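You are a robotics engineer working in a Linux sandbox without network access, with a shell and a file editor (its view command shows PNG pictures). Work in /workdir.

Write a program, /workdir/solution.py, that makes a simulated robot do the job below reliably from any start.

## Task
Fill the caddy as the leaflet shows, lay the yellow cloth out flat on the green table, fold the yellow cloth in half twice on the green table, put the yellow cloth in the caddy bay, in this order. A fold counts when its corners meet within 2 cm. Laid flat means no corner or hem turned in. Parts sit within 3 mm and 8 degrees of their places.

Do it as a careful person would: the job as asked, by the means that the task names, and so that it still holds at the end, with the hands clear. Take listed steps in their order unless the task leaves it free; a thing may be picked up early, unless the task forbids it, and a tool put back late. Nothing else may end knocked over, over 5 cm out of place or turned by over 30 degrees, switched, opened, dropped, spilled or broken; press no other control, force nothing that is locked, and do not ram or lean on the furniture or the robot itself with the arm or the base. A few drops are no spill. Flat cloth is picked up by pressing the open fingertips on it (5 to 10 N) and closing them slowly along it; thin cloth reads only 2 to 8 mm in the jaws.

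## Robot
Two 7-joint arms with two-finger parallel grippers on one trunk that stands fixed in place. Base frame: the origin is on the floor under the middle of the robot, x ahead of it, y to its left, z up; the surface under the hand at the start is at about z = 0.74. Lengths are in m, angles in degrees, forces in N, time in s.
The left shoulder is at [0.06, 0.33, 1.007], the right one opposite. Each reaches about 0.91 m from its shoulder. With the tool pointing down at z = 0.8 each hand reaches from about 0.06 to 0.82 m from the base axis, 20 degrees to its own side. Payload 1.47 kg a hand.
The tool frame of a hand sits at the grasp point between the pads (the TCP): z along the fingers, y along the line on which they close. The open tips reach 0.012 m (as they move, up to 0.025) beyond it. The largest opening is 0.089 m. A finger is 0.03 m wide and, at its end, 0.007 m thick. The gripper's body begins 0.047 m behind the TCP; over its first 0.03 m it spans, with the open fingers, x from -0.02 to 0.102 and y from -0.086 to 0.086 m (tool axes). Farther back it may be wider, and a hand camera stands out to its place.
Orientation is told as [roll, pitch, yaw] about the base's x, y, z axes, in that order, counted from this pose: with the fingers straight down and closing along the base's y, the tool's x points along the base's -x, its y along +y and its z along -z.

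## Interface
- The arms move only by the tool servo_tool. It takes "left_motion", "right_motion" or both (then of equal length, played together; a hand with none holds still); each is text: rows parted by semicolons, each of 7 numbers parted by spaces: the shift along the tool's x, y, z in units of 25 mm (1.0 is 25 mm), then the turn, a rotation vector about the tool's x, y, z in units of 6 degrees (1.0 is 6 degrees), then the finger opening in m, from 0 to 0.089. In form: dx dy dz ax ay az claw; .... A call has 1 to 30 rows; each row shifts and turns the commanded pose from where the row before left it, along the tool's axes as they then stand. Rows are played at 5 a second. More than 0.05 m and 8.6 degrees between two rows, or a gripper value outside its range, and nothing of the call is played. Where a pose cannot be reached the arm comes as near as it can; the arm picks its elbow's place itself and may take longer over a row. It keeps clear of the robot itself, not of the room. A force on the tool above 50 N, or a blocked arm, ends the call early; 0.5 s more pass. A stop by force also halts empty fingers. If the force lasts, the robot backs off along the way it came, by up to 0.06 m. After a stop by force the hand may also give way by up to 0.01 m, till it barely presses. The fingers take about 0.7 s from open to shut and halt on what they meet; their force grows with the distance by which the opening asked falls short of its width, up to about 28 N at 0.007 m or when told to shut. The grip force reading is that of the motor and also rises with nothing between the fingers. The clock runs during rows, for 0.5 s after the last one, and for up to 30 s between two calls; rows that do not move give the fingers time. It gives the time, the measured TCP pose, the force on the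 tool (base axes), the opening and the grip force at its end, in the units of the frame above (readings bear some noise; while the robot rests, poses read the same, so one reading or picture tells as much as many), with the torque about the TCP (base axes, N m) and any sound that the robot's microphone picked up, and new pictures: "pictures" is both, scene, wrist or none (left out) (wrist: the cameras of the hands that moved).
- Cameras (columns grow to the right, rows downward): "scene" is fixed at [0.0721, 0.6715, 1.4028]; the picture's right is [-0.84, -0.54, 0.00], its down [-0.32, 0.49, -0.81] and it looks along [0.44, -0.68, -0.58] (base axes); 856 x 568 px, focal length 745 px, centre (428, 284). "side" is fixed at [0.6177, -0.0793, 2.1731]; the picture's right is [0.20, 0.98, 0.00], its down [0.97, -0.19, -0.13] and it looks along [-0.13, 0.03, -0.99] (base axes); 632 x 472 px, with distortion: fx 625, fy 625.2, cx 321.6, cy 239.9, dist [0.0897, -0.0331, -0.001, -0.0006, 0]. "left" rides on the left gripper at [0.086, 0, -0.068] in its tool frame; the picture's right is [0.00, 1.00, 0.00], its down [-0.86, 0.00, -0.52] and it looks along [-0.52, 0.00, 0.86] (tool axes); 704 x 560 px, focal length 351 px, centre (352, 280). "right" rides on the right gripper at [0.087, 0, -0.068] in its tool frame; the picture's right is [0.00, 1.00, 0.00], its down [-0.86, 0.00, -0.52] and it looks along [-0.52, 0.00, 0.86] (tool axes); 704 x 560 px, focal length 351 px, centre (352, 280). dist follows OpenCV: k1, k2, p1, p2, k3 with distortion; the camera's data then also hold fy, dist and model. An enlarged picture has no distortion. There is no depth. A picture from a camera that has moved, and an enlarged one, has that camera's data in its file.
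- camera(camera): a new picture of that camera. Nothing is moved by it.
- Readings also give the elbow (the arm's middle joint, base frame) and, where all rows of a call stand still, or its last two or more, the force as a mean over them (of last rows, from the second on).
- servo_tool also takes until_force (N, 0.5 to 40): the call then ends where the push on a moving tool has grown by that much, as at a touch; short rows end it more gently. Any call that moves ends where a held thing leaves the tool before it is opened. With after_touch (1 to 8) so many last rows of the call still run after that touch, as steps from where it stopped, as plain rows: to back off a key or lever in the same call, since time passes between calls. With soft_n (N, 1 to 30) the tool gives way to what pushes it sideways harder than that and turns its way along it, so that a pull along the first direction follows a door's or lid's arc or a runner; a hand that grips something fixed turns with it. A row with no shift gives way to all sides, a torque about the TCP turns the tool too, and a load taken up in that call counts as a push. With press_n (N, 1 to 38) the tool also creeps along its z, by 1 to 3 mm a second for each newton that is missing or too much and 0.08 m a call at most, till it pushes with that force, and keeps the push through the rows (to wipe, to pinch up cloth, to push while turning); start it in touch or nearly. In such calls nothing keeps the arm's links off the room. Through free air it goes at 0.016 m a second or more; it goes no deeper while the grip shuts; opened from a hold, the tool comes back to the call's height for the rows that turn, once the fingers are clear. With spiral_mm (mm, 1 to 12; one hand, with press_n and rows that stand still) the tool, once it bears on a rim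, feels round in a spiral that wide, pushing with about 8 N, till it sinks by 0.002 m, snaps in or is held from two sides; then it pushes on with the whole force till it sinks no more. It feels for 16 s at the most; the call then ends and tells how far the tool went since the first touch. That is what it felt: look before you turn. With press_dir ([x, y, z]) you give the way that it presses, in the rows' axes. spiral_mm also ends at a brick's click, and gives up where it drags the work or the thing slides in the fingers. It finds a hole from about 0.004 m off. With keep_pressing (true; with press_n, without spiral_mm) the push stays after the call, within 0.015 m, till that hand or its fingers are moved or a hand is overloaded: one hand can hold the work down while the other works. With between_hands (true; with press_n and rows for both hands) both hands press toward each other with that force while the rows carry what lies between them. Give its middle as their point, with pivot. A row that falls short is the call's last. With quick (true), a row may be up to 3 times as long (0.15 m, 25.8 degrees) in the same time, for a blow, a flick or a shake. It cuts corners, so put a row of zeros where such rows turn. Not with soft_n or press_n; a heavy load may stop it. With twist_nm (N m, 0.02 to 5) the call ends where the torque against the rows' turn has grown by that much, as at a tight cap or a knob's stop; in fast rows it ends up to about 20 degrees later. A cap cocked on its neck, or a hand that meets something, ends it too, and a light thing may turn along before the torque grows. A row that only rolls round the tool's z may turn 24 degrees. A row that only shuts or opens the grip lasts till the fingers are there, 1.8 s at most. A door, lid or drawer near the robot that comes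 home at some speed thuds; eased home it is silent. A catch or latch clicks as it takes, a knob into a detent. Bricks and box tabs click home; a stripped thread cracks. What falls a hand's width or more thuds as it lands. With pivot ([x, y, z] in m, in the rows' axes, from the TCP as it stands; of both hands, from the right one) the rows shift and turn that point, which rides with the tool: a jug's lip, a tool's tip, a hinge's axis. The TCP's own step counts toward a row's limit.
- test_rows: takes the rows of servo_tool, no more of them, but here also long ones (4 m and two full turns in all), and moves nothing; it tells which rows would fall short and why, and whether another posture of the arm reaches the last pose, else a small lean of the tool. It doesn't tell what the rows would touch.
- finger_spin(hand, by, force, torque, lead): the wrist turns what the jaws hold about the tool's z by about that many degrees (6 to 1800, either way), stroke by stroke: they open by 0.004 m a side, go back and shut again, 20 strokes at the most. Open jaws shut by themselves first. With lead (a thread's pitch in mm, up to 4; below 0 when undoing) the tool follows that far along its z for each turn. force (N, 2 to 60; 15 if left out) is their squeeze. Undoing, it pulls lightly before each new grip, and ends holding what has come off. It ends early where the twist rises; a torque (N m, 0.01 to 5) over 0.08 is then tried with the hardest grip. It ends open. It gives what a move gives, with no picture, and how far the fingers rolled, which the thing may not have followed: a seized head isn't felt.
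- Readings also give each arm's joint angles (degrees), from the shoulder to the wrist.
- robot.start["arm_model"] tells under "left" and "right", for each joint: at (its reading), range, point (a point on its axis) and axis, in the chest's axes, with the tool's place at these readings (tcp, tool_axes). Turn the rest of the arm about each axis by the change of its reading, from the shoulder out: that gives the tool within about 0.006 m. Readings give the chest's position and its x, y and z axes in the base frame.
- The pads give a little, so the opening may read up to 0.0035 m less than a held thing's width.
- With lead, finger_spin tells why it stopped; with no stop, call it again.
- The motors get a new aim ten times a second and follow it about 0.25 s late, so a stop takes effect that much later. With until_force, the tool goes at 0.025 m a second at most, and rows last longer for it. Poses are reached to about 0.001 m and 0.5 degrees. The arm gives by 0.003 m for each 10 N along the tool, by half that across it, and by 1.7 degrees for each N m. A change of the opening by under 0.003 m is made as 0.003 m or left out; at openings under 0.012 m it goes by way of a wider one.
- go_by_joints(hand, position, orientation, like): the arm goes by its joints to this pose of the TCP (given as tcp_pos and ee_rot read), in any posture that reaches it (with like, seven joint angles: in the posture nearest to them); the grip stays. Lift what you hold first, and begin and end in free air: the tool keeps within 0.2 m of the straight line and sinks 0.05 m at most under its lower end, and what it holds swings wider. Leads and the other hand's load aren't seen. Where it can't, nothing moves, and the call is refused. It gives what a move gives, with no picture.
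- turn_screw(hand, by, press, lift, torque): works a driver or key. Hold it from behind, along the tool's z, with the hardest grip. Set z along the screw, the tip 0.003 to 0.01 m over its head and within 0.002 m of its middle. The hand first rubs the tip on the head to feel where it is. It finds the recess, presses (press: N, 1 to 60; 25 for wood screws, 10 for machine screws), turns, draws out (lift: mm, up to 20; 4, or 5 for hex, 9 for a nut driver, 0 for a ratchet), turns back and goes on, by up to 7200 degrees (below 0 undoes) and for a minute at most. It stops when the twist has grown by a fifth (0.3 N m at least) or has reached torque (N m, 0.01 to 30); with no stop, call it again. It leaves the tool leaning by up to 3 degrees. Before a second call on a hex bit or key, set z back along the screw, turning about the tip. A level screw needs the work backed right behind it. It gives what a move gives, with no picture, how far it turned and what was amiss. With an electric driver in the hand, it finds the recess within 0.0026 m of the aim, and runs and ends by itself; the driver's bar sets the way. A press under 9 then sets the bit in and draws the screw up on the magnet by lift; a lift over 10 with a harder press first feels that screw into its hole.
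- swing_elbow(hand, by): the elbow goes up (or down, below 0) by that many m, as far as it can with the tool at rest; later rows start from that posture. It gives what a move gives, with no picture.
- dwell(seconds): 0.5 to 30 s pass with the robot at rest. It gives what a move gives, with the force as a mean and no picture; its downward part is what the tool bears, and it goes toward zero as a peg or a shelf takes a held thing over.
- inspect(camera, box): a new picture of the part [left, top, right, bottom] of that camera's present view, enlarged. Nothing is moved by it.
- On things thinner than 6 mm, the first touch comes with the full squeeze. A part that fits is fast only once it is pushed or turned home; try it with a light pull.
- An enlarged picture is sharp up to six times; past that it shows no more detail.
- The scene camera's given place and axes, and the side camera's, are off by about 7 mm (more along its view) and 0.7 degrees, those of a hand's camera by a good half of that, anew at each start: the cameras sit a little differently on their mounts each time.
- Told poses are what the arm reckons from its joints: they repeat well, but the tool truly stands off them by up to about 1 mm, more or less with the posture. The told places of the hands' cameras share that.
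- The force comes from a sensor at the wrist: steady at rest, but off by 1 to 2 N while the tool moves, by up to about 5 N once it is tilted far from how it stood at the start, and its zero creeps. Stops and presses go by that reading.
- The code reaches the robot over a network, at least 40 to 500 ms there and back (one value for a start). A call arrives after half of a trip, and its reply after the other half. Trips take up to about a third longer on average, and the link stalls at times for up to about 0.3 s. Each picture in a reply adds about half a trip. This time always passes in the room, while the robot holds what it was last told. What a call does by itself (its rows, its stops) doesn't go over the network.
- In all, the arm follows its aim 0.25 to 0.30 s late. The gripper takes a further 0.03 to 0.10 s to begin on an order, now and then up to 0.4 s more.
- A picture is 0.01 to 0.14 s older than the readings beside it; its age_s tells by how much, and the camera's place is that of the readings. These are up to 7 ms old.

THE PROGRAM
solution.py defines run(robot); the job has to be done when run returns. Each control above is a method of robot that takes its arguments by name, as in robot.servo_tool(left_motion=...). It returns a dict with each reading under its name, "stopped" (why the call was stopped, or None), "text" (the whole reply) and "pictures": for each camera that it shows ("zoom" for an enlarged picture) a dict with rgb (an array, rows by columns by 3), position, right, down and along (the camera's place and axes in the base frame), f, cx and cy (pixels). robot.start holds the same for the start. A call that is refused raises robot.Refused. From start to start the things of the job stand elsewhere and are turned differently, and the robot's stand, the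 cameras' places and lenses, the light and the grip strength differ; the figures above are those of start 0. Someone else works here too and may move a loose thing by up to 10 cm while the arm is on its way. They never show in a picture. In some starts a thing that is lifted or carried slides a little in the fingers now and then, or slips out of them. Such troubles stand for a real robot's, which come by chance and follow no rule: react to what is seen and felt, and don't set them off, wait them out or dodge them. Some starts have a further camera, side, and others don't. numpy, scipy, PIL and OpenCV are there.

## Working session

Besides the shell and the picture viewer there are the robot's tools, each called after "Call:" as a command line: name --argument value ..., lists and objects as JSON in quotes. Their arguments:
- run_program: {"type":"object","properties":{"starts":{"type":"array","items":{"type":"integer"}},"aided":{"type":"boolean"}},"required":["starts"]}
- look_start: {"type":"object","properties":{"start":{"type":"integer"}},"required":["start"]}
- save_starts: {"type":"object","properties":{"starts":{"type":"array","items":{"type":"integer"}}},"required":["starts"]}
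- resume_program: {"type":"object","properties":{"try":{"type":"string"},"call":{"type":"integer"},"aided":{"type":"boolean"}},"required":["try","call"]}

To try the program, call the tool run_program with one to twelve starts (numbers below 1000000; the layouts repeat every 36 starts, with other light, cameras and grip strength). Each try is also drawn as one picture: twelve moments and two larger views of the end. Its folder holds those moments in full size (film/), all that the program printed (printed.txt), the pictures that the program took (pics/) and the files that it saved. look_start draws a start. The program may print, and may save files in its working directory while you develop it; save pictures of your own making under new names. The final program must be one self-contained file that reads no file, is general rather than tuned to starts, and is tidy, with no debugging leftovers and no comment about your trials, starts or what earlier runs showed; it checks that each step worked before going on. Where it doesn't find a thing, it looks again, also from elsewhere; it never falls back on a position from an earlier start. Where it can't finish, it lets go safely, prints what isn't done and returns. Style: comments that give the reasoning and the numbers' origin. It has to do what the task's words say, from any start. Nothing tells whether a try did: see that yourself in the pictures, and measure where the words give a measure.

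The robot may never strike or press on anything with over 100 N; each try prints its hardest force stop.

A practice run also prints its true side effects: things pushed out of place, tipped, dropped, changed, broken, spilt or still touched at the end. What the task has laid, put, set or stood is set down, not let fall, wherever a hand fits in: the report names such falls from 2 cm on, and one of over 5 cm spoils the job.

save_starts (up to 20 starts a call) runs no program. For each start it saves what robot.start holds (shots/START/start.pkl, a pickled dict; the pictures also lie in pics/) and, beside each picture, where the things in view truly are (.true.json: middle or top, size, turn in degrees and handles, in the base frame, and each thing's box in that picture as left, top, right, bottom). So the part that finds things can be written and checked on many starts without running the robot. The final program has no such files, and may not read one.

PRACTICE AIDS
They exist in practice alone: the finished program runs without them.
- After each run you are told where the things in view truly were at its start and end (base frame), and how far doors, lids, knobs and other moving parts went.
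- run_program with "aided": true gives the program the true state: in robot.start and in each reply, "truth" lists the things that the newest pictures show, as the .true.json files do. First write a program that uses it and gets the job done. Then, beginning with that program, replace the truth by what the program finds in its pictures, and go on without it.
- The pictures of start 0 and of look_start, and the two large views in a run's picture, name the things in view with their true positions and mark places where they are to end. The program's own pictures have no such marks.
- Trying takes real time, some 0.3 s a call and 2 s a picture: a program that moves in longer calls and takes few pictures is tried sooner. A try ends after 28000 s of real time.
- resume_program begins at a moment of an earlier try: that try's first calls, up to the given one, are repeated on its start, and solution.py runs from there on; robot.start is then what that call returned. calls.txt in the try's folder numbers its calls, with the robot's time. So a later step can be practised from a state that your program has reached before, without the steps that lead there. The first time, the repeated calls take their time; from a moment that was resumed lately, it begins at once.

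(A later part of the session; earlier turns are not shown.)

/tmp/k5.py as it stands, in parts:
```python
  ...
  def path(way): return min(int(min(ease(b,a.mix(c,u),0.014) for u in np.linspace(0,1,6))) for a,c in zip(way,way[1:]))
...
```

```bash
cd /workdir; for s in 32 31; do echo == $s; grep -n "CADDY\|STATE\|TROUBLE\|STOP\|sound" runs/054_start$s/log.txt | cut -c1-200; done; sed -i "s#glob.glob('runs/049\*/log.txt')+glob.glob('runs/05\[012\]\*/log.txt')#glob.glob('runs/05[4-9]*/log.txt')#" /tmp/stage.py; ls runs/054_start31
```

```text
== 32
19:   CADDY [1.6264 1.9842] held [0.0823 0.7611] 0.1 0.0 17.0000
22:STATE 0.0175 0.2100 True 0.0401 False  [[0.703, 0.343, 0.759], [0.649, 0.287, 0.741], [0.668, 0.262, 0.741], [0.555, 0.417, 0.741]]
27:  #23 32.7 servo_ until_force=5 l n4 p[0.5719, 0.3918, 0.7675] r[0.1, -0.1, -154.1] F[-0.6, 0.1, 1.8] w0.0397 g0 j7=18 e[0.24 0.35 1.25] STOP stopped in row 4 (left hand): the force on the tool cha
41:   CADDY [1.6869 1.9909] held [1.6264 1.9842] 0.1 0.0 17.0000
45:STATE 0.0415 0.4800 True 0.0107 False  [[0.658, 0.464, 0.741], [0.562, 0.431, 0.741], [0.599, 0.352, 0.742], [0.665, 0.175, 0.741]]
74:   CADDY [1.6639 2.0512] held [1.6869 1.9909] 0.0 0.0 17.0000
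78:STATE 0.0852 0.9900 True 0.0081 True  [[0.733, 0.433, 0.741], [0.442, 0.405, 0.741], [0.465, 0.112, 0.741], [0.758, 0.145, 0.741]]
79:TROUBLE smooth
84:  #66 123.3 servo_ until_force=5 l n3 p[0.4997, 0.154, 0.7669] r[1.7, 0.0, 140.0] F[-0.4, 0.0, 0.6] w0.0137 g0 j7=-21 e[0.2  0.28 1.26] STOP stopped in row 3 (left hand): the force on the tool chan
88:TROUBLE iron
93:  #74 137.8 servo_ until_force=5 l n3 p[0.6991, 0.391, 0.767] r[-1.5, 0.1, 139.5] F[0.0, 0.2, 0.8] w0.0141 g0 j7=-45 e[0.31 0.35 1.17] STOP stopped in row 3 (left hand): the force on the tool chang
109:STATE 0.0848 0.9900 True 0.0061 True i [[0.731, 0.435, 0.741], [0.438, 0.409, 0.741], [0.46, 0.115, 0.741], [0.755, 0.145, 0.741]]
119:  #98 176.2 servo_ until_force=5 l n4 p[0.5841, 0.3999, 0.7664] r[0.1, 0.0, -85.9] F[-0.3, 0.0, 1.0] w0.0359 g1 j7=86 e[0.24 0.35 1.24] STOP stopped in row 4 (left hand): the force on the tool cha
136:STATE F1 0.0433 0.0022 True [0.294  0.1474 0.2944 0.1467] 3d [0.0037 0.0075] 2d [0.0036 0.0073] [[0.602, 0.48, 0.742], [0.6, 0.477, 0.741], [0.6, 0.179, 0.741], [0.602, 0.186, 0.743]]
142:  #116 210.8 servo_ until_force=5 l n4 p[0.5289, 0.3302, 0.758] r[0.1, 0.0, 179.8] F[-0.6, -0.1, 1.5] w0.0800 g0 j7=-0 e[0.21 0.33 1.26] STOP stopped in row 4 (left hand): the force on the tool ch
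185:STATE F2 0.0224 0.0016 True [0.1472 0.1501 0.1457 0.1548] 3d [0.0146] 2d [0.014] [[0.712, 0.623, 0.746], [0.702, 0.622, 0.748], [0.702, 0.623, 0.741], [0.698, 0.624, 0.742]]
208:  #170 296.5 servo_  l n2 p[0.4773, 0.4051, 0.8054] r[0.2, 0.0, -115.2] F[-0.5, 0.1, 0.0] w0.0800 g0 j7=50 e[0.15 0.33 1.29] STOP stopped in row 2 (left hand): the held thing left the tool; the co
216:   CADDY [2.3409 9.623 ] held [ 2.6639 13.0512] 1.0 5.0 0
252:STATE BAY 0.0220 0.0032 True [0.1452 0.1478 0.1498 0.1498] 3d [0.0168] 2d [0.0141] [[0.637, -0.093, 0.756], [0.638, -0.078, 0.756], [0.636, -0.092, 0.747], [0.638, -0.089, 0.748]]
271:STATE BAY 0.0221 0.0034 True [0.1453 0.1489 0.15   0.1493] 3d [0.0169] 2d [0.0143] [[0.637, -0.093, 0.755], [0.639, -0.078, 0.756], [0.636, -0.092, 0.747], [0.638, -0.089, 0.748]]
== 31
19:   CADDY [0.7855 1.1988] held [0.4683 0.3526] 0.2 0.0 18.0000
22:STATE 0.0161 0.2000 True 0.0674 False  [[0.737, 0.412, 0.742], [0.731, 0.325, 0.741], [0.757, 0.302, 0.745], [0.569, 0.365, 0.741]]
42:   CADDY [0.9256 1.1477] held [0.7855 1.1988] 0.2 0.0 18.0000
46:STATE 0.0312 0.3800 True 0.0784 False  [[0.546, 0.391, 0.741], [0.636, 0.442, 0.745], [0.589, 0.298, 0.755], [0.57, 0.125, 0.749]]
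56:  #45 76.9 servo_ until_force=5 l n4 p[0.5728, 0.3744, 0.7686] r[0.2, 0.1, -121.1] F[0.0, -0.6, 1.4] w0.0397 g0 j7=53 e[0.24 0.34 1.25] STOP stopped in row 4 (left hand): the force on the tool chan
64:  #50 87.3 servo_ until_force=3 l n30 p[0.4706, 0.4057, 1.0979] r[-0.1, -10.8, -89.9] F[-0.1, -2.3, -0.2] w0.0053 g17 j7=73 e[0.06 0.33 1.31] STOP stopped in row 9 (left hand): the force on the too
75:   CADDY [1.0741 1.4537] held [0.9256 1.1477] 0.2 0.0 17.0000
81:STATE 0.0513 0.6000 True 0.0139 False  [[0.808, 0.409, 0.741], [0.647, 0.427, 0.741], [0.574, 0.164, 0.741], [0.751, 0.14, 0.757]]
101:  #78 139.5 servo_ until_force=3 l n30 p[0.4708, 0.382, 1.0952] r[0.0, -0.2, -89.6] F[-0.3, -1.7, -0.3] w0.0028 g6 j7=84 e[0.05 0.33 1.3 ] STOP stopped in row 9 (left hand): the force on the tool 
112:   CADDY [1.4133 1.2742] held [1.0741 1.4537] 0.2 0.0 17.0000
116:STATE 0.0831 0.9600 True 0.0043 False  [[0.434, 0.368, 0.741], [0.715, 0.4, 0.755], [0.741, 0.106, 0.756], [0.469, 0.075, 0.753]]
121:  #94 166.2 servo_ until_force=5 l n4 p[0.6982, 0.1209, 0.7673] r[1.5, -0.1, -104.9] F[-0.1, -0.4, 0.9] w0.0136 g0 j7=92 e[0.31 0.24 1.14] STOP stopped in row 4 (left hand): the force on the tool 
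145:STATE 0.0855 0.9800 True 0.0045 True s [[0.436, 0.369, 0.741], [0.721, 0.398, 0.754], [0.756, 0.106, 0.751], [0.469, 0.076, 0.753]]
174:  #146 254.3 servo_ until_force=5 l n3 p[0.4746, 0.335, 0.7671] r[-1.6, -0.1, -129.1] F[-0.9, -0.1, 1.1] w0.0139 g0 j7=52 e[0.18 0.33 1.28] STOP stopped in row 3 (left hand): the force on the tool
181:STATE 0.0801 0.9300 True 0.0083 False i [[0.401, 0.314, 0.714], [0.67, 0.362, 0.75], [0.714, 0.07, 0.751], [0.435, 0.042, 0.743]]
200:  #166 298.0 servo_ until_force=3 l n27 p[0.4728, 0.4284, 1.096] r[-0.1, -0.1, -90.1] F[-0.7, -2.4, 0.0] w0.0019 g28 j7=79 e[0.06 0.34 1.3 ] STOP stopped in row 5 (left hand): the force on the too
211:   CADDY [1.1168 1.2701] held [1.4133 3.2742] 1.2 1.0 17.0000
215:STATE 0.0786 0.9100 True 0.0132 False  [[0.504, 0.166, 0.741], [0.503, 0.456, 0.75], [0.766, 0.426, 0.777], [0.741, 0.18, 0.741]]
246:STATE 0.0834 0.9700 True 0.0125 False s [[0.508, 0.17, 0.741], [0.512, 0.46, 0.75], [0.807, 0.458, 0.741], [0.744, 0.186, 0.741]]
261:STATE 0.0827 0.9500 True 0.0098 False s [[0.514, 0.166, 0.741], [0.514, 0.456, 0.75], [0.808, 0.458, 0.742], [0.749, 0.181, 0.741]]
290:   CADDY [0.8842 1.3989] held [1.1168 1.2701] 1.3 1.0 17.0000
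294:STATE 0.0857 0.9900 True 0.0051 True  [[0.747, 0.107, 0.754], [0.723, 0.395, 0.741], [0.429, 0.369, 0.741], [0.467, 0.079, 0.753]]
307:STATE 0.0859 0.9900 True 0.0038 True s [[0.747, 0.107, 0.754], [0.727, 0.396, 0.741], [0.43, 0.37, 0.741], [0.467, 0.079, 0.753]]
343:STATE 0.0854 1.0000 True 0.0033 True i [[0.754, 0.104, 0.748], [0.722, 0.399, 0.741], [0.429, 0.368, 0.741], [0.461, 0.076, 0.746]]
353:  #302 524.7 servo_ until_force=5 l n4 p[0.5756, 0.3625, 0.7663] r[0.1, 0.1, -83.7] F[-1.0, -0.4, 1.2] w0.0357 g0 j7=92 e[0.24 0.34 1.25] STOP stopped in row 4 (left hand): the force on the tool c
370:STATE F1 0.0434 0.0068 True [0.2898 0.146  0.2991 0.1489] 3d [0.0051 0.0388] 2d [0.005  0.0278] [[0.597, 0.133, 0.768], [0.603, 0.427, 0.742], [0.599, 0.43, 0.741], [0.575, 0.15, 0.741]]
calls.txt
d01_drag.jpg
d02_lift.jpg
d03_lift.jpg
d04_smooth.jpg
d05_lift.jpg
d06_smooth.jpg
d07_smooth.jpg
d08_lift.jpg
d09_smooth.jpg
d10_flat.jpg
d11_carry.jpg
d13_fold.jpg
film
film.png
log.txt
pics
printed.txt
solution.py
t12_F1.pkl
```

```bash
cd /workdir; sed -n 185,225p runs/054_start32/log.txt | cut -c1-260; echo; sed -n 145,182p runs/054_start31/log.txt | cut -c1-230
```

```text
STATE F2 0.0224 0.0016 True [0.1472 0.1501 0.1457 0.1548] 3d [0.0146] 2d [0.014] [[0.712, 0.623, 0.746], [0.702, 0.622, 0.748], [0.702, 0.623, 0.741], [0.698, 0.624, 0.742]]
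  #152 268.1 servo_  l n1 p[0.6259, 0.5498, 0.9803] r[0.1, 0.0, 179.9] F[-0.4, 0.1, -0.1] w0.0000 g21 j7=-22 e[0.23 0.4  1.24]
  #153 269.7 go_by_ hand=left position=[0.6607321135761698, 0.5669776713764002, 0.817038725490482] orientation=[0.0, 9.0, 178.82194063840237] like=[-22.441769344203294, 37.724043006955206, 0.0, 91.45980564072299, 5.305054559675208, 42.69280886293355, -27.27370
  #154 270.8 servo_  l n2 p[0.6609, 0.567, 0.8012] r[0.1, 8.8, 178.6] F[-0.4, 0.3, 0.2] w0.0000 g21 j7=-27 e[0.27 0.42 1.2 ]
  #155 272.9 servo_ until_force=5 l n7 p[0.6613, 0.5671, 0.7695] r[0.0, 8.8, 178.7] F[-0.6, -0.1, 2.4] w0.0000 g20 j7=-27 e[0.28 0.42 1.19]
  #156 274.2 servo_ press_n=7 press_dir=[-0.1564344650402309, 1.295151281123483e-18, 0.9876883405951378] l n3 p[0.662, 0.5673, 0.7691] r[0.0, 8.8, 178.7] F[-2.1, -0.6, 6.7] w0.0000 g20 j7=-27 e[0.28 0.42 1.19]
   TOUCH 2.0613 6.7000 [ 8.9981 -0.185 ]
  #157 275.3 servo_  l n2 p[0.6605, 0.5669, 0.7964] r[0.1, 8.7, 178.7] F[-0.4, 0.1, 0.0] w0.0000 g21 j7=-27 e[0.27 0.42 1.2 ]
  #158 276.9 servo_  l n4 p[0.712, 0.6169, 0.7899] r[0.1, 9.2, 178.9] F[-0.5, 0.2, -0.2] w0.0000 g20 j7=-28 e[0.3  0.44 1.14]
  #159 278.6 servo_ until_force=5 l n5 p[0.712, 0.6169, 0.7702] r[0.1, 9.3, 178.9] F[-0.5, 0.2, 2.7] w0.0000 g20 j7=-29 e[0.31 0.45 1.13]
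  #160 279.9 servo_ press_n=7 press_dir=[-0.1564344650402309, 1.295151281123483e-18, 0.9876883405951378] l n3 p[0.7124, 0.6171, 0.7699] r[0.1, 9.3, 178.9] F[-1.5, -0.5, 5.8] w0.0000 g20 j7=-29 e[0.31 0.45 1.12]
   TOUCH 2.8613 5.8000 [ 8.9981 -0.185 ]
  #161 281.0 servo_  l n2 p[0.7115, 0.6167, 0.7963] r[0.1, 9.2, 178.9] F[-0.3, 0.2, -0.1] w0.0000 g20 j7=-28 e[0.3  0.44 1.14]
   LACK -0.8000 0.0100
   SLIDE [0.1536 0.1476] 109.6269 0.2116 0.4500
  #162 282.1 servo_  l n1 p[0.7122, 0.6167, 0.8175] r[0.0, 9.3, 178.9] F[-0.3, -0.4, 0.5] w0.0000 g21 j7=-28 e[0.3  0.44 1.14]
  #163 283.8 go_by_ hand=left position=[0.6324364206685082, 0.5528644348167241, 0.8150000000000001] orientation=[0.0, 0.0, 135.3730851427375] like=[-21.27143929685799, 37.281939708609016, 0.0, 90.12502742991286, 0.0017182679939314542, 52.604359298806386, -65.9
  #164 285.5 servo_  l n2 p[0.6324, 0.5527, 0.8145] r[0.1, -0.1, 135.4] F[-0.4, 0.3, 0.1] w0.0800 g0 j7=-66 e[0.26 0.41 1.21]
  #165 285.5 camera camera=left
  #166 287.5 servo_  l n1 p[0.6328, 0.5532, 0.7764] r[0.1, -0.1, 135.4] F[-0.2, 0.1, 0.1] w0.0800 g0 j7=-65 e[0.28 0.42 1.19]
  #167 289.0 servo_ until_force=5 l n4 p[0.6336, 0.5532, 0.759] r[-0.1, -0.1, 135.4] F[-1.2, -0.2, 4.0] w0.0808 g1 j7=-65 e[0.28 0.42 1.19]
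  #168 290.3 servo_ press_n=7 press_dir=[0.0, 0.0, 1.0] l n3 p[0.6338, 0.5533, 0.7585] r[-0.1, 0.0, 135.4] F[-1.8, -0.1, 7.0] w0.0813 g3 j7=-65 e[0.28 0.42 1.18]
  #169 295.4 servo_ press_n=5 press_dir=[0.0, 0.0, 1.0] l n22 p[0.481, 0.4047, 0.7588] r[0.1, -0.1, -115.2] F[1.5, 0.3, 5.3] w0.0813 g2 j7=45 e[0.19 0.32 1.27]
  #170 296.5 servo_  l n2 p[0.4773, 0.4051, 0.8054] r[0.2, 0.0, -115.2] F[-0.5, 0.1, 0.0] w0.0800 g0 j7=50 e[0.15 0.33 1.29] STOP stopped in row 2 (left hand): the held thing left the tool; the commanded pose is now the measured one
  #171 299.4 go_by_ hand=left position=[0.49451553901128575, 0.40529412390477904, 1.025182841912874] orientation=[0.0, 0.0, 180.0] like=[-9.834549344018573, -7.237133778954051, 0.0, 115.25146907168448, 0.0021099420326868962, 71.99663820855834, -9.8435054009176
  #172 300.7 servo_  l n2 p[0.4949, 0.4054, 1.0251] r[0.0, -0.1, -180.0] F[-0.3, 0.1, 0.1] w0.0888 g0 j7=-10 e[0.08 0.33 1.3 ]
  #173 300.7 camera camera=left
   EDGE 0.0000 115
   SLIDE [0.0037 0.0035] 0.9714 0.2116 0.4500
  #174 302.6 go_by_ hand=right position=[0.5116639497098158, -0.08794884310530852, 0.96] orientation=[0.0, 0.0, -95.70008726650688] like=[28.194117600165026, 8.476607404426629, 0.0, 107.81747880804141, 0.00448749312376001, 63.69800613325812, -56.10788040031757
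  #175 302.6 camera camera=right
   CADDY [2.3409 9.623 ] held [ 2.6639 13.0512] 1.0 5.0 0
  #176 305.3 go_by_ hand=left position=[0.42, 0.41205115689469146, 1.06] orientation=[0.0, 0.0, 102.83951908993404] like=[-12.841363659004191, -21.34111224249922, 0.0, 122.80791216085963, 0.0021100854511725397, 78.54495108648953, -90.01104247901134] l n1 p[0.4
  #177 307.1 go_by_ hand=right position=[0.6102672186879009, -0.02012579753215608, 1.0565309009422732] orientation=[4.094424729808105, 2.872235409524895, -95.59739540784997] like=[29.38827914405286, 29.03270545148378, 0.0, 64.18588639552499, 0.0071166861508721
  #178 308.6 servo_  r n2 p[0.6098, -0.0199, 1.0562] r[4.2, 2.9, -95.6] F[-0.3, -0.1, 0.0] w0.0884 g0 j7=-55 e[ 0.22 -0.24  1.24]
  #179 308.6 camera camera=right
AGAIN 24.0000 [-0.0003 -0.0008]
  #180 310.4 servo_  r n1 p[0.6098, -0.0199, 1.0562] r[4.2, 2.9, -95.6] F[-0.3, -0.2, -0.3] w0.0544 g0 j7=-55 e[ 0.22 -0.24  1.24]
  #181 312.1 go_by_ hand=right position=[0.5086950514143277, -0.10183034653068093, 0.96] orientation=[0.0, 0.0, -95.70636084961664] like=[26.961538653219502, 6.778848562920101, 0.0, 109.97072246793645, 0.004312048670938847, 63.242477407364504, -57.334200778524
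  #182 313.9 go_by_ hand=right position=[0.42, -0.38183034653068093, 1.06] orientation=[0.0, 0.0, -98.19275814310966] like=[-8.170623884059154, -22.440777312102675, 0.0, 123.71407136385771, 0.0018037718772136945, 78.71893821582871, -89.97879941505556] r n1 p[0
  #183 315.0 servo_  l n1 p[0.4201, 0.4122, 1.0606] r[-0.3, -0.1, 102.7] F[-0.3, 0.1, -0.1] w0.0619 g0 j7=-90 e[0.   0.32 1.3 ]

STATE 0.0855 0.9800 True 0.0045 True s [[0.436, 0.369, 0.741], [0.721, 0.398, 0.754], [0.756, 0.106, 0.751], [0.469, 0.076, 0.753]]
  #118 207.6 servo_  l n1 p[0.6127, 0.294, 1.136] r[0.2, 5.1, -180.0] F[-0.3, -0.2, -0.2] w0.0136 g0 j7=4 e[0.18 0.32 1.28]
  #119 209.4 go_by_ hand=left position=[0.49755065029911755, 0.11607338760939971, 0.8153809753221595] orientation=[1.6370222718023462, 0.0, 141.30204858868854] like=[25.52876835992702, 16.200949283683187, 0.0, 123.52400583977638, 
  #120 210.5 servo_  l n2 p[0.4974, 0.1164, 0.8053] r[1.5, 0.1, 141.4] F[-0.4, -0.2, 0.1] w0.0136 g0 j7=-14 e[0.18 0.27 1.27]
  #121 211.4 servo_  l n1 p[0.4974, 0.1158, 0.7801] r[1.5, 0.1, 141.4] F[0.0, -0.3, 0.0] w0.0136 g0 j7=-15 e[0.2  0.27 1.26]
  #122 212.7 servo_ until_force=5 l n3 p[0.4975, 0.1159, 0.767] r[1.5, 0.1, 141.4] F[-0.3, -0.2, 0.5] w0.0136 g0 j7=-15 e[0.2  0.26 1.26]
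  #123 214.0 servo_ press_n=7 press_dir=[-5.160053547777642e-18, -0.028567541460896143, 0.9995918645001469] l n3 p[0.4985, 0.1155, 0.7666] r[1.3, 0.3, 141.5] F[-1.8, 0.8, 7.0] w0.0136 g0 j7=-14 e[0.21 0.26 1.26]
  #124 217.4 servo_ press_n=7 press_dir=[-5.160053547777642e-18, -0.028567541460896143, 0.9995918645001469] l n14 p[0.4801, 0.093, 0.7533] r[0.1, 0.4, 141.5] F[0.8, 2.0, 4.2] w0.0756 g0 j7=-9 e[0.2  0.25 1.25]
  #125 218.5 servo_  l n2 p[0.478, 0.0926, 0.8014] r[0.4, 0.0, 141.4] F[-0.6, -0.1, -0.2] w0.0735 g0 j7=-9 e[0.18 0.27 1.27]
  #126 219.4 servo_  l n1 p[0.4787, 0.0924, 0.8152] r[0.4, 0.0, 141.4] F[-0.7, -0.3, -0.1] w0.0136 g0 j7=-9 e[0.17 0.27 1.28]
  #127 221.8 go_by_ hand=left position=[0.7133595399470989, 0.14125869534307853, 0.8153809753221595] orientation=[1.6370222718023462, 0.0, -128.57360751334386] like=[15.91591112923026, 50.27547784836845, 0.0, 67.9619413891015, 0.7
  #128 222.8 servo_  l n2 p[0.7135, 0.1413, 0.8056] r[1.5, -0.1, -128.8] F[-0.3, -0.2, 0.0] w0.0136 g0 j7=66 e[0.31 0.26 1.15]
  #129 224.5 servo_  l n1 p[0.7138, 0.1412, 0.7797] r[1.5, -0.1, -128.8] F[-0.5, -0.2, 0.2] w0.0136 g0 j7=66 e[0.32 0.26 1.14]
  #130 226.6 servo_ until_force=5 l n3 p[0.7141, 0.1412, 0.767] r[1.5, -0.1, -128.8] F[-0.3, -0.2, 1.5] w0.0136 g0 j7=66 e[0.32 0.26 1.13]
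  #131 227.9 servo_ press_n=7 press_dir=[-1.0220724485634755e-17, -0.02856754146089614, 0.9995918645001469] l n3 p[0.7143, 0.1411, 0.7668] r[1.6, -0.1, -128.8] F[-1.2, 0.1, 6.8] w0.0139 g0 j7=66 e[0.32 0.26 1.13]
  #132 231.3 servo_ press_n=7 press_dir=[-1.0220724485634755e-17, -0.02856754146089614, 0.9995918645001469] l n14 p[0.7374, 0.1233, 0.7588] r[0.4, 0.2, -128.5] F[-0.6, 0.7, 5.7] w0.0747 g2 j7=68 e[0.34 0.24 1.08]
  #133 232.4 servo_  l n2 p[0.7369, 0.1223, 0.8036] r[0.4, 0.0, -128.5] F[-0.5, -0.3, -0.2] w0.0741 g0 j7=68 e[0.33 0.25 1.1 ]
  #134 233.9 servo_  l n1 p[0.7374, 0.1228, 0.8164] r[0.4, 0.0, -128.5] F[-0.5, -0.1, 0.0] w0.0143 g0 j7=68 e[0.33 0.25 1.1 ]
  #135 236.8 go_by_ hand=left position=[0.689586280848757, 0.35730838731457537, 0.8153809753221595] orientation=[-1.6370222718023462, 0.0, 141.06798088543664] like=[-2.1148059746340624, 39.55384635251474, 0.0, 86.47541246453116, -
  #136 237.9 servo_  l n2 p[0.6895, 0.3571, 0.8054] r[-1.6, 0.2, 141.1] F[-0.4, -0.2, 0.0] w0.0143 g0 j7=-40 e[0.29 0.34 1.2 ]
  #137 239.1 servo_  l n1 p[0.6891, 0.3574, 0.7792] r[-1.6, 0.2, 141.1] F[-0.5, -0.5, -0.2] w0.0143 g0 j7=-40 e[0.3  0.34 1.19]
  #138 240.4 servo_ until_force=5 l n3 p[0.6895, 0.3574, 0.767] r[-1.6, 0.3, 141.1] F[-0.6, -0.3, 1.1] w0.0143 g0 j7=-40 e[0.3  0.34 1.18]
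  #139 241.7 servo_ press_n=7 press_dir=[1.5915417529831172e-18, 0.02856754146089614, 0.9995918645001469] l n3 p[0.6909, 0.3576, 0.7667] r[-1.6, 0.3, 141.1] F[-1.9, -0.4, 5.8] w0.0143 g0 j7=-40 e[0.3  0.34 1.18]
  #140 245.2 servo_ press_n=7 press_dir=[1.5915417529831172e-18, 0.02856754146089614, 0.9995918645001469] l n14 p[0.7101, 0.3802, 0.7585] r[-0.4, 0.3, 140.9] F[-0.3, -1.5, 5.6] w0.0744 g3 j7=-43 e[0.32 0.35 1.16]
  #141 246.3 servo_  l n2 p[0.7088, 0.3812, 0.8043] r[-0.6, 0.2, 140.9] F[-0.6, -0.3, -0.1] w0.0735 g0 j7=-43 e[0.3  0.35 1.18]
  #142 247.7 servo_  l n1 p[0.7091, 0.3813, 0.8156] r[-0.2, 0.2, 140.9] F[-0.7, -0.3, 0.0] w0.0139 g0 j7=-43 e[0.3  0.35 1.18]
  #143 250.4 go_by_ hand=left position=[0.4745431178731886, 0.3354037041898818, 0.8153809753221595] orientation=[-1.6370222718023462, 0.0, -129.05636301253105] like=[-0.3833766668703301, 5.225685943172213, 0.0, 138.48640525379656,
  #144 251.5 servo_  l n2 p[0.4743, 0.3352, 0.8053] r[-1.4, 0.2, -129.0] F[-0.6, -0.2, 0.2] w0.0139 g0 j7=52 e[0.14 0.33 1.29]
  #145 252.5 servo_  l n1 p[0.4743, 0.3354, 0.7788] r[-1.7, -0.1, -129.0] F[-0.6, -0.2, -0.1] w0.0139 g0 j7=52 e[0.17 0.33 1.29]
  #146 254.3 servo_ until_force=5 l n3 p[0.4746, 0.335, 0.7671] r[-1.6, -0.1, -129.1] F[-0.9, -0.1, 1.1] w0.0139 g0 j7=52 e[0.18 0.33 1.28] STOP stopped in row 3 (left hand): the force on the tool changed by as much as was asked; 
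  #147 255.6 servo_ press_n=7 press_dir=[1.7121002025574417e-17, 0.028567541460896143, 0.9995918645001469] l n3 p[0.4759, 0.3349, 0.7667] r[-1.3, 0.0, -129.1] F[-1.7, -1.5, 7.3] w0.0139 g0 j7=51 e[0.18 0.33 1.28]
  #148 259.1 servo_ press_n=7 press_dir=[1.7121002025574417e-17, 0.028567541460896143, 0.9995918645001469] l n14 p[0.4528, 0.3537, 0.7588] r[0.0, 0.2, -129.3] F[-0.4, -1.1, 5.6] w0.0744 g2 j7=47 e[0.17 0.33 1.28]
  #149 260.2 servo_  l n2 p[0.4504, 0.3549, 0.8058] r[-0.5, -0.1, -129.3] F[-0.7, -0.3, 0.2] w0.0735 g0 j7=48 e[0.12 0.33 1.3 ]
  #150 262.4 go_by_ hand=left position=[0.6123867324868285, 0.2937387347581546, 1.1358451386400723] orientation=[0.3585594305602033, 4.987159510660454, -179.98438516086793] like=[3.734202808859001, 13.272531142812603, 0.0, 73.7885
  #151 263.7 servo_  l n2 p[0.6121, 0.2936, 1.1359] r[0.3, 5.0, -179.9] F[-0.7, -0.2, -0.1] w0.0887 g0 j7=4 e[0.18 0.32 1.28]
  #152 263.7 camera camera=left
STATE 0.0801 0.9300 True 0.0083 False i [[0.401, 0.314, 0.714], [0.67, 0.362, 0.75], [0.714, 0.07, 0.751], [0.435, 0.042, 0.743]]
   EDGES [('3.82', [0.71, 0.07], [0.67, 0.36], ''), ('3.06', [0.41, 0.05], [0.71, 0.07], '*'), ('2.70', [0.67, 0.36], [0.41, 0.32], ''), ('1.89', [0.41, 0.32], [0.41, 0.05], '')]
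```

```bash
cd /workdir; grep -n "^CADDY_HALF\|^BAY" src/30_caddy.py; sed -n 78,150p runs/054_start32/log.txt | sed 's/position=.*like=[^]]*\]//; s/press_dir=[^]]*\]//' | cut -c1-250
```

```text
7:CADDY_HALF = np.array([0.1545, 0.123])
10:BAY_MIDDLE, BAY_HALF, BAY_FLOOR = np.array([-0.058, 0.0]), np.array([0.09, 0.116]), TABLE + 0.006
STATE 0.0852 0.9900 True 0.0081 True  [[0.733, 0.433, 0.741], [0.442, 0.405, 0.741], [0.465, 0.112, 0.741], [0.758, 0.145, 0.741]]
TROUBLE smooth
  #62 117.7 servo_  l n1 p[0.6123, 0.3416, 1.1355] r[-0.2, 5.0, 179.8] F[-0.3, -0.3, 0.1] w0.0137 g0 j7=-1 e[0.18 0.33 1.28]
  #63 119.6 go_by_ hand=left  l n1 p[0.4997, 0.1536, 0.8159] r[1.7, 0.1, 140.0] F[-0.2, 0.1, 0.3] w0.0137 g0 j7=-20 e[0.17 0.29 1.28]
  #64 120.7 servo_  l n2 p[0.4993, 0.1535, 0.8052] r[1.7, 0.0, 140.0] F[-0.2, 0.0, 0.1] w0.0137 g0 j7=-20 e[0.18 0.28 1.28]
  #65 121.6 servo_  l n1 p[0.4992, 0.1538, 0.7792] r[1.7, 0.0, 140.0] F[-0.4, -0.1, -0.1] w0.0137 g0 j7=-21 e[0.19 0.28 1.27]
  #66 123.3 servo_ until_force=5 l n3 p[0.4997, 0.154, 0.7669] r[1.7, 0.0, 140.0] F[-0.4, 0.0, 0.6] w0.0137 g0 j7=-21 e[0.2  0.28 1.26] STOP stopped in row 3 (left hand): the force on the tool changed by as much as was asked; the commanded pose now l
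  #67 124.6 servo_ press_n=7  l n3 p[0.5009, 0.1535, 0.7667] r[1.5, 0.2, 140.0] F[-1.8, 0.8, 7.6] w0.0137 g0 j7=-20 e[0.2  0.28 1.26]
  #68 128.1 servo_ press_n=7  l n14 p[0.4815, 0.1312, 0.7587] r[0.0, 0.3, 140.4] F[0.0, 2.2, 5.0] w0.0739 g1 j7=-14 e[0.2  0.27 1.26]
  #69 129.2 servo_  l n2 p[0.48, 0.1302, 0.8066] r[0.4, 0.2, 140.2] F[-0.1, 0.0, -0.1] w0.0735 g0 j7=-15 e[0.17 0.28 1.28]
TROUBLE iron
  #70 130.6 servo_  l n1 p[0.4808, 0.1303, 0.8148] r[0.5, 0.0, 140.2] F[-0.2, -0.1, 0.2] w0.0141 g0 j7=-15 e[0.17 0.28 1.28]
  #71 133.2 go_by_ hand=left  l n1 p[0.6984, 0.3899, 0.8158] r[-1.6, 0.1, 139.5] F[-0.2, 0.1, 0.1] w0.0141 g0 j7=-45 e[0.29 0.35 1.19]
  #72 135.1 servo_  l n2 p[0.6992, 0.3908, 0.8048] r[-1.5, 0.1, 139.5] F[-0.4, 0.0, 0.2] w0.0141 g0 j7=-45 e[0.3  0.35 1.19]
  #73 136.1 servo_  l n1 p[0.6989, 0.3913, 0.779] r[-1.5, 0.1, 139.5] F[-0.7, 0.0, -0.5] w0.0141 g0 j7=-45 e[0.3  0.35 1.18]
  #74 137.8 servo_ until_force=5 l n3 p[0.6991, 0.391, 0.767] r[-1.5, 0.1, 139.5] F[0.0, 0.2, 0.8] w0.0141 g0 j7=-45 e[0.31 0.35 1.17] STOP stopped in row 3 (left hand): the force on the tool changed by as much as was asked; the commanded pose now li
  #75 139.1 servo_ press_n=7  l n3 p[0.7001, 0.3914, 0.7668] r[-1.6, 0.3, 139.5] F[-1.8, -0.1, 7.2] w0.0141 g0 j7=-45 e[0.31 0.35 1.17]
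  #76 142.6 servo_ press_n=7  l n14 p[0.7195, 0.4136, 0.7587] r[0.0, 0.5, 139.6] F[-0.9, -0.8, 6.2] w0.0743 g3 j7=-48 e[0.32 0.37 1.14]
  #77 143.8 servo_  l n2 p[0.7179, 0.4137, 0.8049] r[-0.3, 0.1, 139.6] F[-0.2, -0.2, 0.0] w0.0735 g0 j7=-47 e[0.31 0.36 1.16]
  #78 145.2 servo_  l n1 p[0.7186, 0.4138, 0.8151] r[-0.4, 0.1, 139.6] F[-0.1, 0.0, 0.0] w0.0141 g0 j7=-47 e[0.31 0.36 1.17]
  #79 147.9 go_by_ hand=left  l n1 p[0.481, 0.3711, 0.8157] r[-1.3, 0.1, -130.0] F[-0.4, 0.2, 0.0] w0.0141 g0 j7=46 e[0.14 0.34 1.29]
  #80 149.1 servo_  l n2 p[0.4808, 0.3711, 0.8055] r[-1.4, 0.0, -130.1] F[-0.4, 0.2, 0.1] w0.0141 g0 j7=46 e[0.15 0.34 1.29]
  #81 150.0 servo_  l n1 p[0.4804, 0.3713, 0.7795] r[-1.4, 0.0, -130.1] F[-0.4, -0.1, 0.2] w0.0141 g0 j7=46 e[0.17 0.34 1.28]
  #82 151.2 servo_ until_force=5 l n3 p[0.4809, 0.371, 0.7668] r[-1.4, 0.0, -130.1] F[-0.2, 0.3, 0.7] w0.0141 g0 j7=46 e[0.18 0.34 1.28]
  #83 152.6 servo_ press_n=7  l n3 p[0.4821, 0.3706, 0.7663] r[-1.2, 0.1, -130.2] F[-1.9, -0.4, 8.1] w0.0141 g0 j7=45 e[0.18 0.34 1.28]
  #84 156.0 servo_ press_n=7  l n14 p[0.4589, 0.3901, 0.7578] r[-0.1, 0.3, -130.1] F[0.0, -0.9, 5.1] w0.0748 g2 j7=41 e[0.17 0.34 1.28]
  #85 157.2 servo_  l n2 p[0.4572, 0.3904, 0.8045] r[-0.6, 0.1, -130.0] F[-0.1, 0.3, 0.1] w0.0735 g0 j7=42 e[0.13 0.34 1.3 ]
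  #86 158.1 servo_  l n1 p[0.4583, 0.3905, 0.8071] r[-0.6, 0.1, -130.0] F[-0.3, 0.2, 0.1] w0.0739 g0 j7=42 e[0.13 0.34 1.3 ]
  #87 160.3 go_by_ hand=left  l n1 p[0.6125, 0.341, 1.1358] r[-0.3, 5.0, -179.9] F[-0.8, 0.3, -0.1] w0.0735 g0 j7=-1 e[0.18 0.33 1.28]
  #88 161.6 servo_  l n2 p[0.6128, 0.3409, 1.1363] r[-0.3, 5.0, -179.9] F[-0.3, 0.1, 0.1] w0.0888 g0 j7=-0 e[0.18 0.33 1.28]
  #89 161.6 camera camera=left
STATE 0.0848 0.9900 True 0.0061 True i [[0.731, 0.435, 0.741], [0.438, 0.409, 0.741], [0.46, 0.115, 0.741], [0.755, 0.145, 0.741]]
  #90 163.3 servo_  l n1 p[0.6128, 0.3409, 1.1363] r[-0.3, 5.0, -179.9] F[-0.4, 0.0, 0.1] w0.0359 g0 j7=-0 e[0.18 0.33 1.28]
  #91 165.9 go_by_ hand=left  l n1 p[0.5844, 0.3998, 0.8238] r[0.2, -0.1, -85.8] F[-0.3, -0.3, -0.1] w0.0359 g0 j7=86 e[0.21 0.35 1.26]
  #92 167.8 servo_  r n1 p[0.511, -0.0879, 0.9596] r[0.1, 0.0, -89.9] F[0.0, 0.1, 0.1] w0.0359 g0 j7=-62 e[ 0.14 -0.29  1.29]
  #93 169.8 go_by_ hand=right  r n1 p[0.6055, 0.1496, 0.8254] r[-0.1, 8.9, -85.9] F[0.0, 0.0, 0.1] w0.0359 g0 j7=-57 e[ 0.28 -0.16  1.11]
  #94 169.8 camera camera=left
  #95 171.2 servo_  l n2 p[0.5836, 0.4005, 0.7841] r[0.1, 0.0, -85.9] F[-0.4, 0.2, 0.1] w0.0359 g0 j7=86 e[0.23 0.35 1.25] r n2 p[0.6061, 0.1493, 0.7859] r[-0.1, 8.9, -86.0] F[-0.1, 0.2, 0.1] w0.0359 g0 j7=-58 e[ 0.28 -0.15  1.09]
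  #96 172.9 servo_ until_force=5 r n4 p[0.6059, 0.1497, 0.7676] r[0.0, 8.9, -86.0] F[-0.2, 0.4, 1.6] w0.0363 g0 j7=-58 e[ 0.28 -0.15  1.09]
  #97 174.2 servo_ press_n=7  r n3 p[0.6067, 0.1501, 0.7673] r[0.1, 9.0, -86.0] F[-0.6, -1.2, 6.7] w0.0363 g0 j7=-58 e[ 0.28 -0.15  1.08]
   PRESS right 0.0000 0.0360 1.5087 6.7000 at -4.0883
  #98 176.2 servo_ until_force=5 l n4 p[0.5841, 0.3999, 0.7664] r[0.1, 0.0, -85.9] F[-0.3, 0.0, 1.0] w0.0359 g1 j7=86 e[0.24 0.35 1.24] STOP stopped in row 4 (left hand): the force on the tool changed by as much as was asked; the commanded pose now l
  #99 177.5 servo_ press_n=7  l n3 p[0.5848, 0.4002, 0.7662] r[0.2, 0.0, -85.8] F[-2.0, -0.3, 7.3] w0.0363 g1 j7=86 e[0.24 0.35 1.24]
   PRESS left 0.0000 0.0360 2.4629 7.3000 at -13.2525
  #100 183.2 servo_  l n1 p[0.5862, 0.4002, 0.7664] r[0.4, 0.0, -85.8] F[1.0, 0.4, 5.6] w0.0027 g6 j7=86 e[0.24 0.35 1.24] r n1 p[0.6064, 0.1498, 0.7679] r[0.1, 8.9, -85.9] F[0.3, 0.3, 2.7] w0.0027 g12 j7=-58 e[ 0.28 -0.15  1.09]
   SHUT [('right', 0.0027, 11.7, 2.7), ('left', 0.0027, 6.0, 5.6)]
  #101 184.7 servo_  l n4 p[0.584, 0.4006, 0.784] r[0.0, -0.1, -85.8] F[0.2, 0.2, 0.1] w0.0027 g6 j7=86 e[0.24 0.35 1.25] r n4 p[0.6066, 0.1501, 0.7895] r[0.1, 9.0, -86.0] F[-0.3, 0.1, -0.1] w0.0027 g11 j7=-58 e[ 0.28 -0.15  1.09]
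   GRIP [('right', 0.0027, 11.4, 0.036, 0.0, 9), ('left', 0.0027, 5.9, 0.036, 0.0, 0)]
  #102 188.4 servo_  l n15 p[0.7002, 0.4568, 0.9092] r[0.1, 0.2, -89.7] F[-0.3, -0.4, 0.2] w0.0027 g5 j7=78 e[0.28 0.37 1.2 ] r n15 p[0.6887, 0.1978, 0.9139] r[29.1, 21.9, -84.0] F[0.0, -0.3, 0.0] w0.0023 g11 j7=-51 e[ 0.26 -0.16  1.13]
  #103 192.5 servo_  l n17 p[0.4709, 0.4572, 0.7709] r[0.2, 0.2, -89.7] F[-0.1, 0.2, 0.4] w0.0027 g5 j7=72 e[0.18 0.36 1.28] r n17 p[0.47, 0.2068, 0.7707] r[0.0, 0.0, -89.9] F[0.0, 0.3, 0.4] w0.0023 g11 j7=-39 e[ 0.22 -0.11  1.14]
  #104 194.0 servo_  l n3 p[0.4698, 0.4571, 0.7708] r[0.2, 0.2, -89.7] F[-0.3, 0.0, 0.2] w0.0137 g0 j7=72 e[0.18 0.36 1.28] r n3 p[0.47, 0.2066, 0.7703] r[0.0, -0.1, -89.9] F[0.0, 0.4, 0.4] w0.0137 g0 j7=-39 e[ 0.22 -0.11  1.14]
  #105 195.3 servo_  l n3 p[0.4549, 0.4572, 0.7688] r[0.2, 0.2, -89.7] F[0.0, 0.0, 0.1] w0.0397 g0 j7=71 e[0.17 0.36 1.28] r n3 p[0.455, 0.2064, 0.7684] r[0.0, -0.1, -89.9] F[-0.4, -0.2, -0.1] w0.0397 g0 j7=-38 e[ 0.21 -0.11  1.14]
  #106 196.6 servo_  l n3 p[0.4302, 0.4574, 0.7692] r[0.2, 0.2, -89.7] F[-0.3, 0.2, 0.0] w0.0397 g0 j7=70 e[0.15 0.36 1.29] r n3 p[0.4298, 0.2061, 0.7682] r[0.0, -0.1, -89.9] F[-0.4, 0.1, 0.2] w0.0397 g0 j7=-36 e[ 0.2  -0.12  1.16]
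  #107 198.1 servo_  l n4 p[0.4297, 0.457, 0.819] r[0.2, 0.2, -90.2] F[0.0, 0.0, 0.0] w0.0548 g0 j7=71 e[0.11 0.35 1.3 ] r n4 p[0.4304, 0.2067, 0.8183] r[0.0, 0.0, -89.9] F[-0.1, 0.0, 0.6] w0.0544 g0 j7=-36 e[ 0.19 -0.13  1.18]
  #108 200.5 go_by_ hand=right  r n1 p[0.4201, -0.3683, 1.0605] r[0.2, 0.2, -95.8] F[-0.3, 0.2, 0.1] w0.0544 g0 j7=-90 e[-0.01 -0.33  1.3 ]
  #109 202.8 go_by_ hand=left  l n1 p[0.5507, 0.3321, 1.0591] r[0.2, 0.0, 180.0] F[-0.1, 0.4, -0.1] w0.0548 g0 j7=-0 e[0.12 0.33 1.3 ]
  #110 204.3 servo_  l n2 p[0.5502, 0.3317, 1.0581] r[0.1, -0.1, 179.8] F[-0.3, 0.1, 0.0] w0.0888 g0 j7=-0 e[0.12 0.33 1.3 ]
  #111 204.3 camera camera=left
STATE F1 0.0433 0.0022 True [0.294  0.1474 0.2944 0.1467] 3d [0.0037 0.0075] 2d [0.0036 0.0073] [[0.602, 0.48, 0.742], [0.6, 0.477, 0.741], [0.6, 0.179, 0.741], [0.602, 0.186, 0.743]]
   SLIDE [-0.0192 -0.2201] 90.0902 0.2942 0.5500
  #112 206.0 servo_  l n1 p[0.5502, 0.3317, 1.0581] r[0.1, -0.1, 179.8] F[-0.3, 0.2, 0.0] w0.0796 g0 j7=-0 e[0.12 0.33 1.3 ]
  #113 207.6 go_by_ hand=left  l n1 p[0.5279, 0.33, 0.8142] r[0.1, -0.2, 179.9] F[-0.2, 0.0, 0.1] w0.0796 g0 j7=0 e[0.18 0.33 1.28]
  #114 207.6 camera camera=left
  #115 209.0 servo_  l n1 p[0.5282, 0.3298, 0.7748] r[0.1, -0.1, 179.8] F[-0.3, 0.1, 0.0] w0.0796 g0 j7=1 e[0.2  0.33 1.27]
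  #116 210.8 servo_ until_force=5 l n4 p[0.5289, 0.3302, 0.758] r[0.1, 0.0, 179.8] F[-0.6, -0.1, 1.5] w0.0800 g0 j7=-0 e[0.21 0.33 1.26] STOP stopped in row 4 (left hand): the force on the tool changed by as much as was asked; the commanded pose now 
  #117 212.1 servo_ press_n=7  l n3 p[0.5289, 0.3302, 0.7575] r[0.1, 0.1, 179.8] F[-0.9, -0.1, 5.8] w0.0804 g2 j7=-0 e[0.21 0.33 1.26]
  #118 217.8 servo_ press_n=5  l n25 p[0.5485, 0.55, 0.7575] r[0.2, 0.2, -89.6] F[1.3, 0.3, 4.7] w0.0804 g2 j7=54 e[0.26 0.36 1.23]
  #119 218.9 servo_  l n2 p[0.5469, 0.5498, 0.8031] r[0.0, 0.1, -90.0] F[-0.2, 0.1, 0.0] w0.0796 g0 j7=56 e[0.23 0.36 1.25]
  #120 221.3 go_by_ hand=left  l n1 p[0.5782, 0.5505, 1.077] r[0.0, -0.2, 179.7] F[-0.2, 0.1, 0.2] w0.0796 g0 j7=-24 e[0.19 0.38 1.27]
  #121 222.6 servo_  l n2 p[0.578, 0.5503, 1.0763] r[0.0, -0.2, 179.8] F[-0.3, 0.2, 0.0] w0.0888 g0 j7=-24 e[0.19 0.38 1.27]
  #122 222.6 camera camera=left
   EDGE -0.0003 146
   SLIDE [0.0044 0.0006] 0.0067 0.2942 0.5500
```

```bash
cd /workdir; python3 -c "
import sys; sys.path.insert(0,'tools')
import cv2,glob,numpy as np
fs=sorted(glob.glob('runs/054_start32/d*.jpg')); print(fs)
ims=[cv2.resize(cv2.imread(f),(465,360)) for f in fs[:12]]
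while len(ims)%4: ims.append(ims[0]*0)
cv2.imwrite('v/a.png',np.vstack([np.hstack(ims[i:i+4]) for i in range(0,len(ims),4)]))"
```

```text
['runs/054_start32/d01_drag.jpg', 'runs/054_start32/d02_lift.jpg', 'runs/054_start32/d03_flat.jpg', 'runs/054_start32/d04_carry.jpg', 'runs/054_start32/d06_fold.jpg', 'runs/054_start32/d07_over.jpg', 'runs/054_start32/d08_over.jpg', 'runs/054_start32/d09_before.jpg', 'runs/054_start32/d10_shut.jpg', 'runs/054_start32/d11_laid.jpg', 'runs/054_start32/d13_fold.jpg', 'runs/054_start32/d14_over.jpg', 'runs/054_start32/d15_before.jpg', 'runs/054_start32/d16_shut.jpg', 'runs/054_start32/d17_way.jpg', 'runs/054_start32/d18_way.jpg', 'runs/054_start32/d19_way.jpg', 'runs/054_start32/d21_bay.jpg', 'runs/054_start32/d23_bay.jpg']
```

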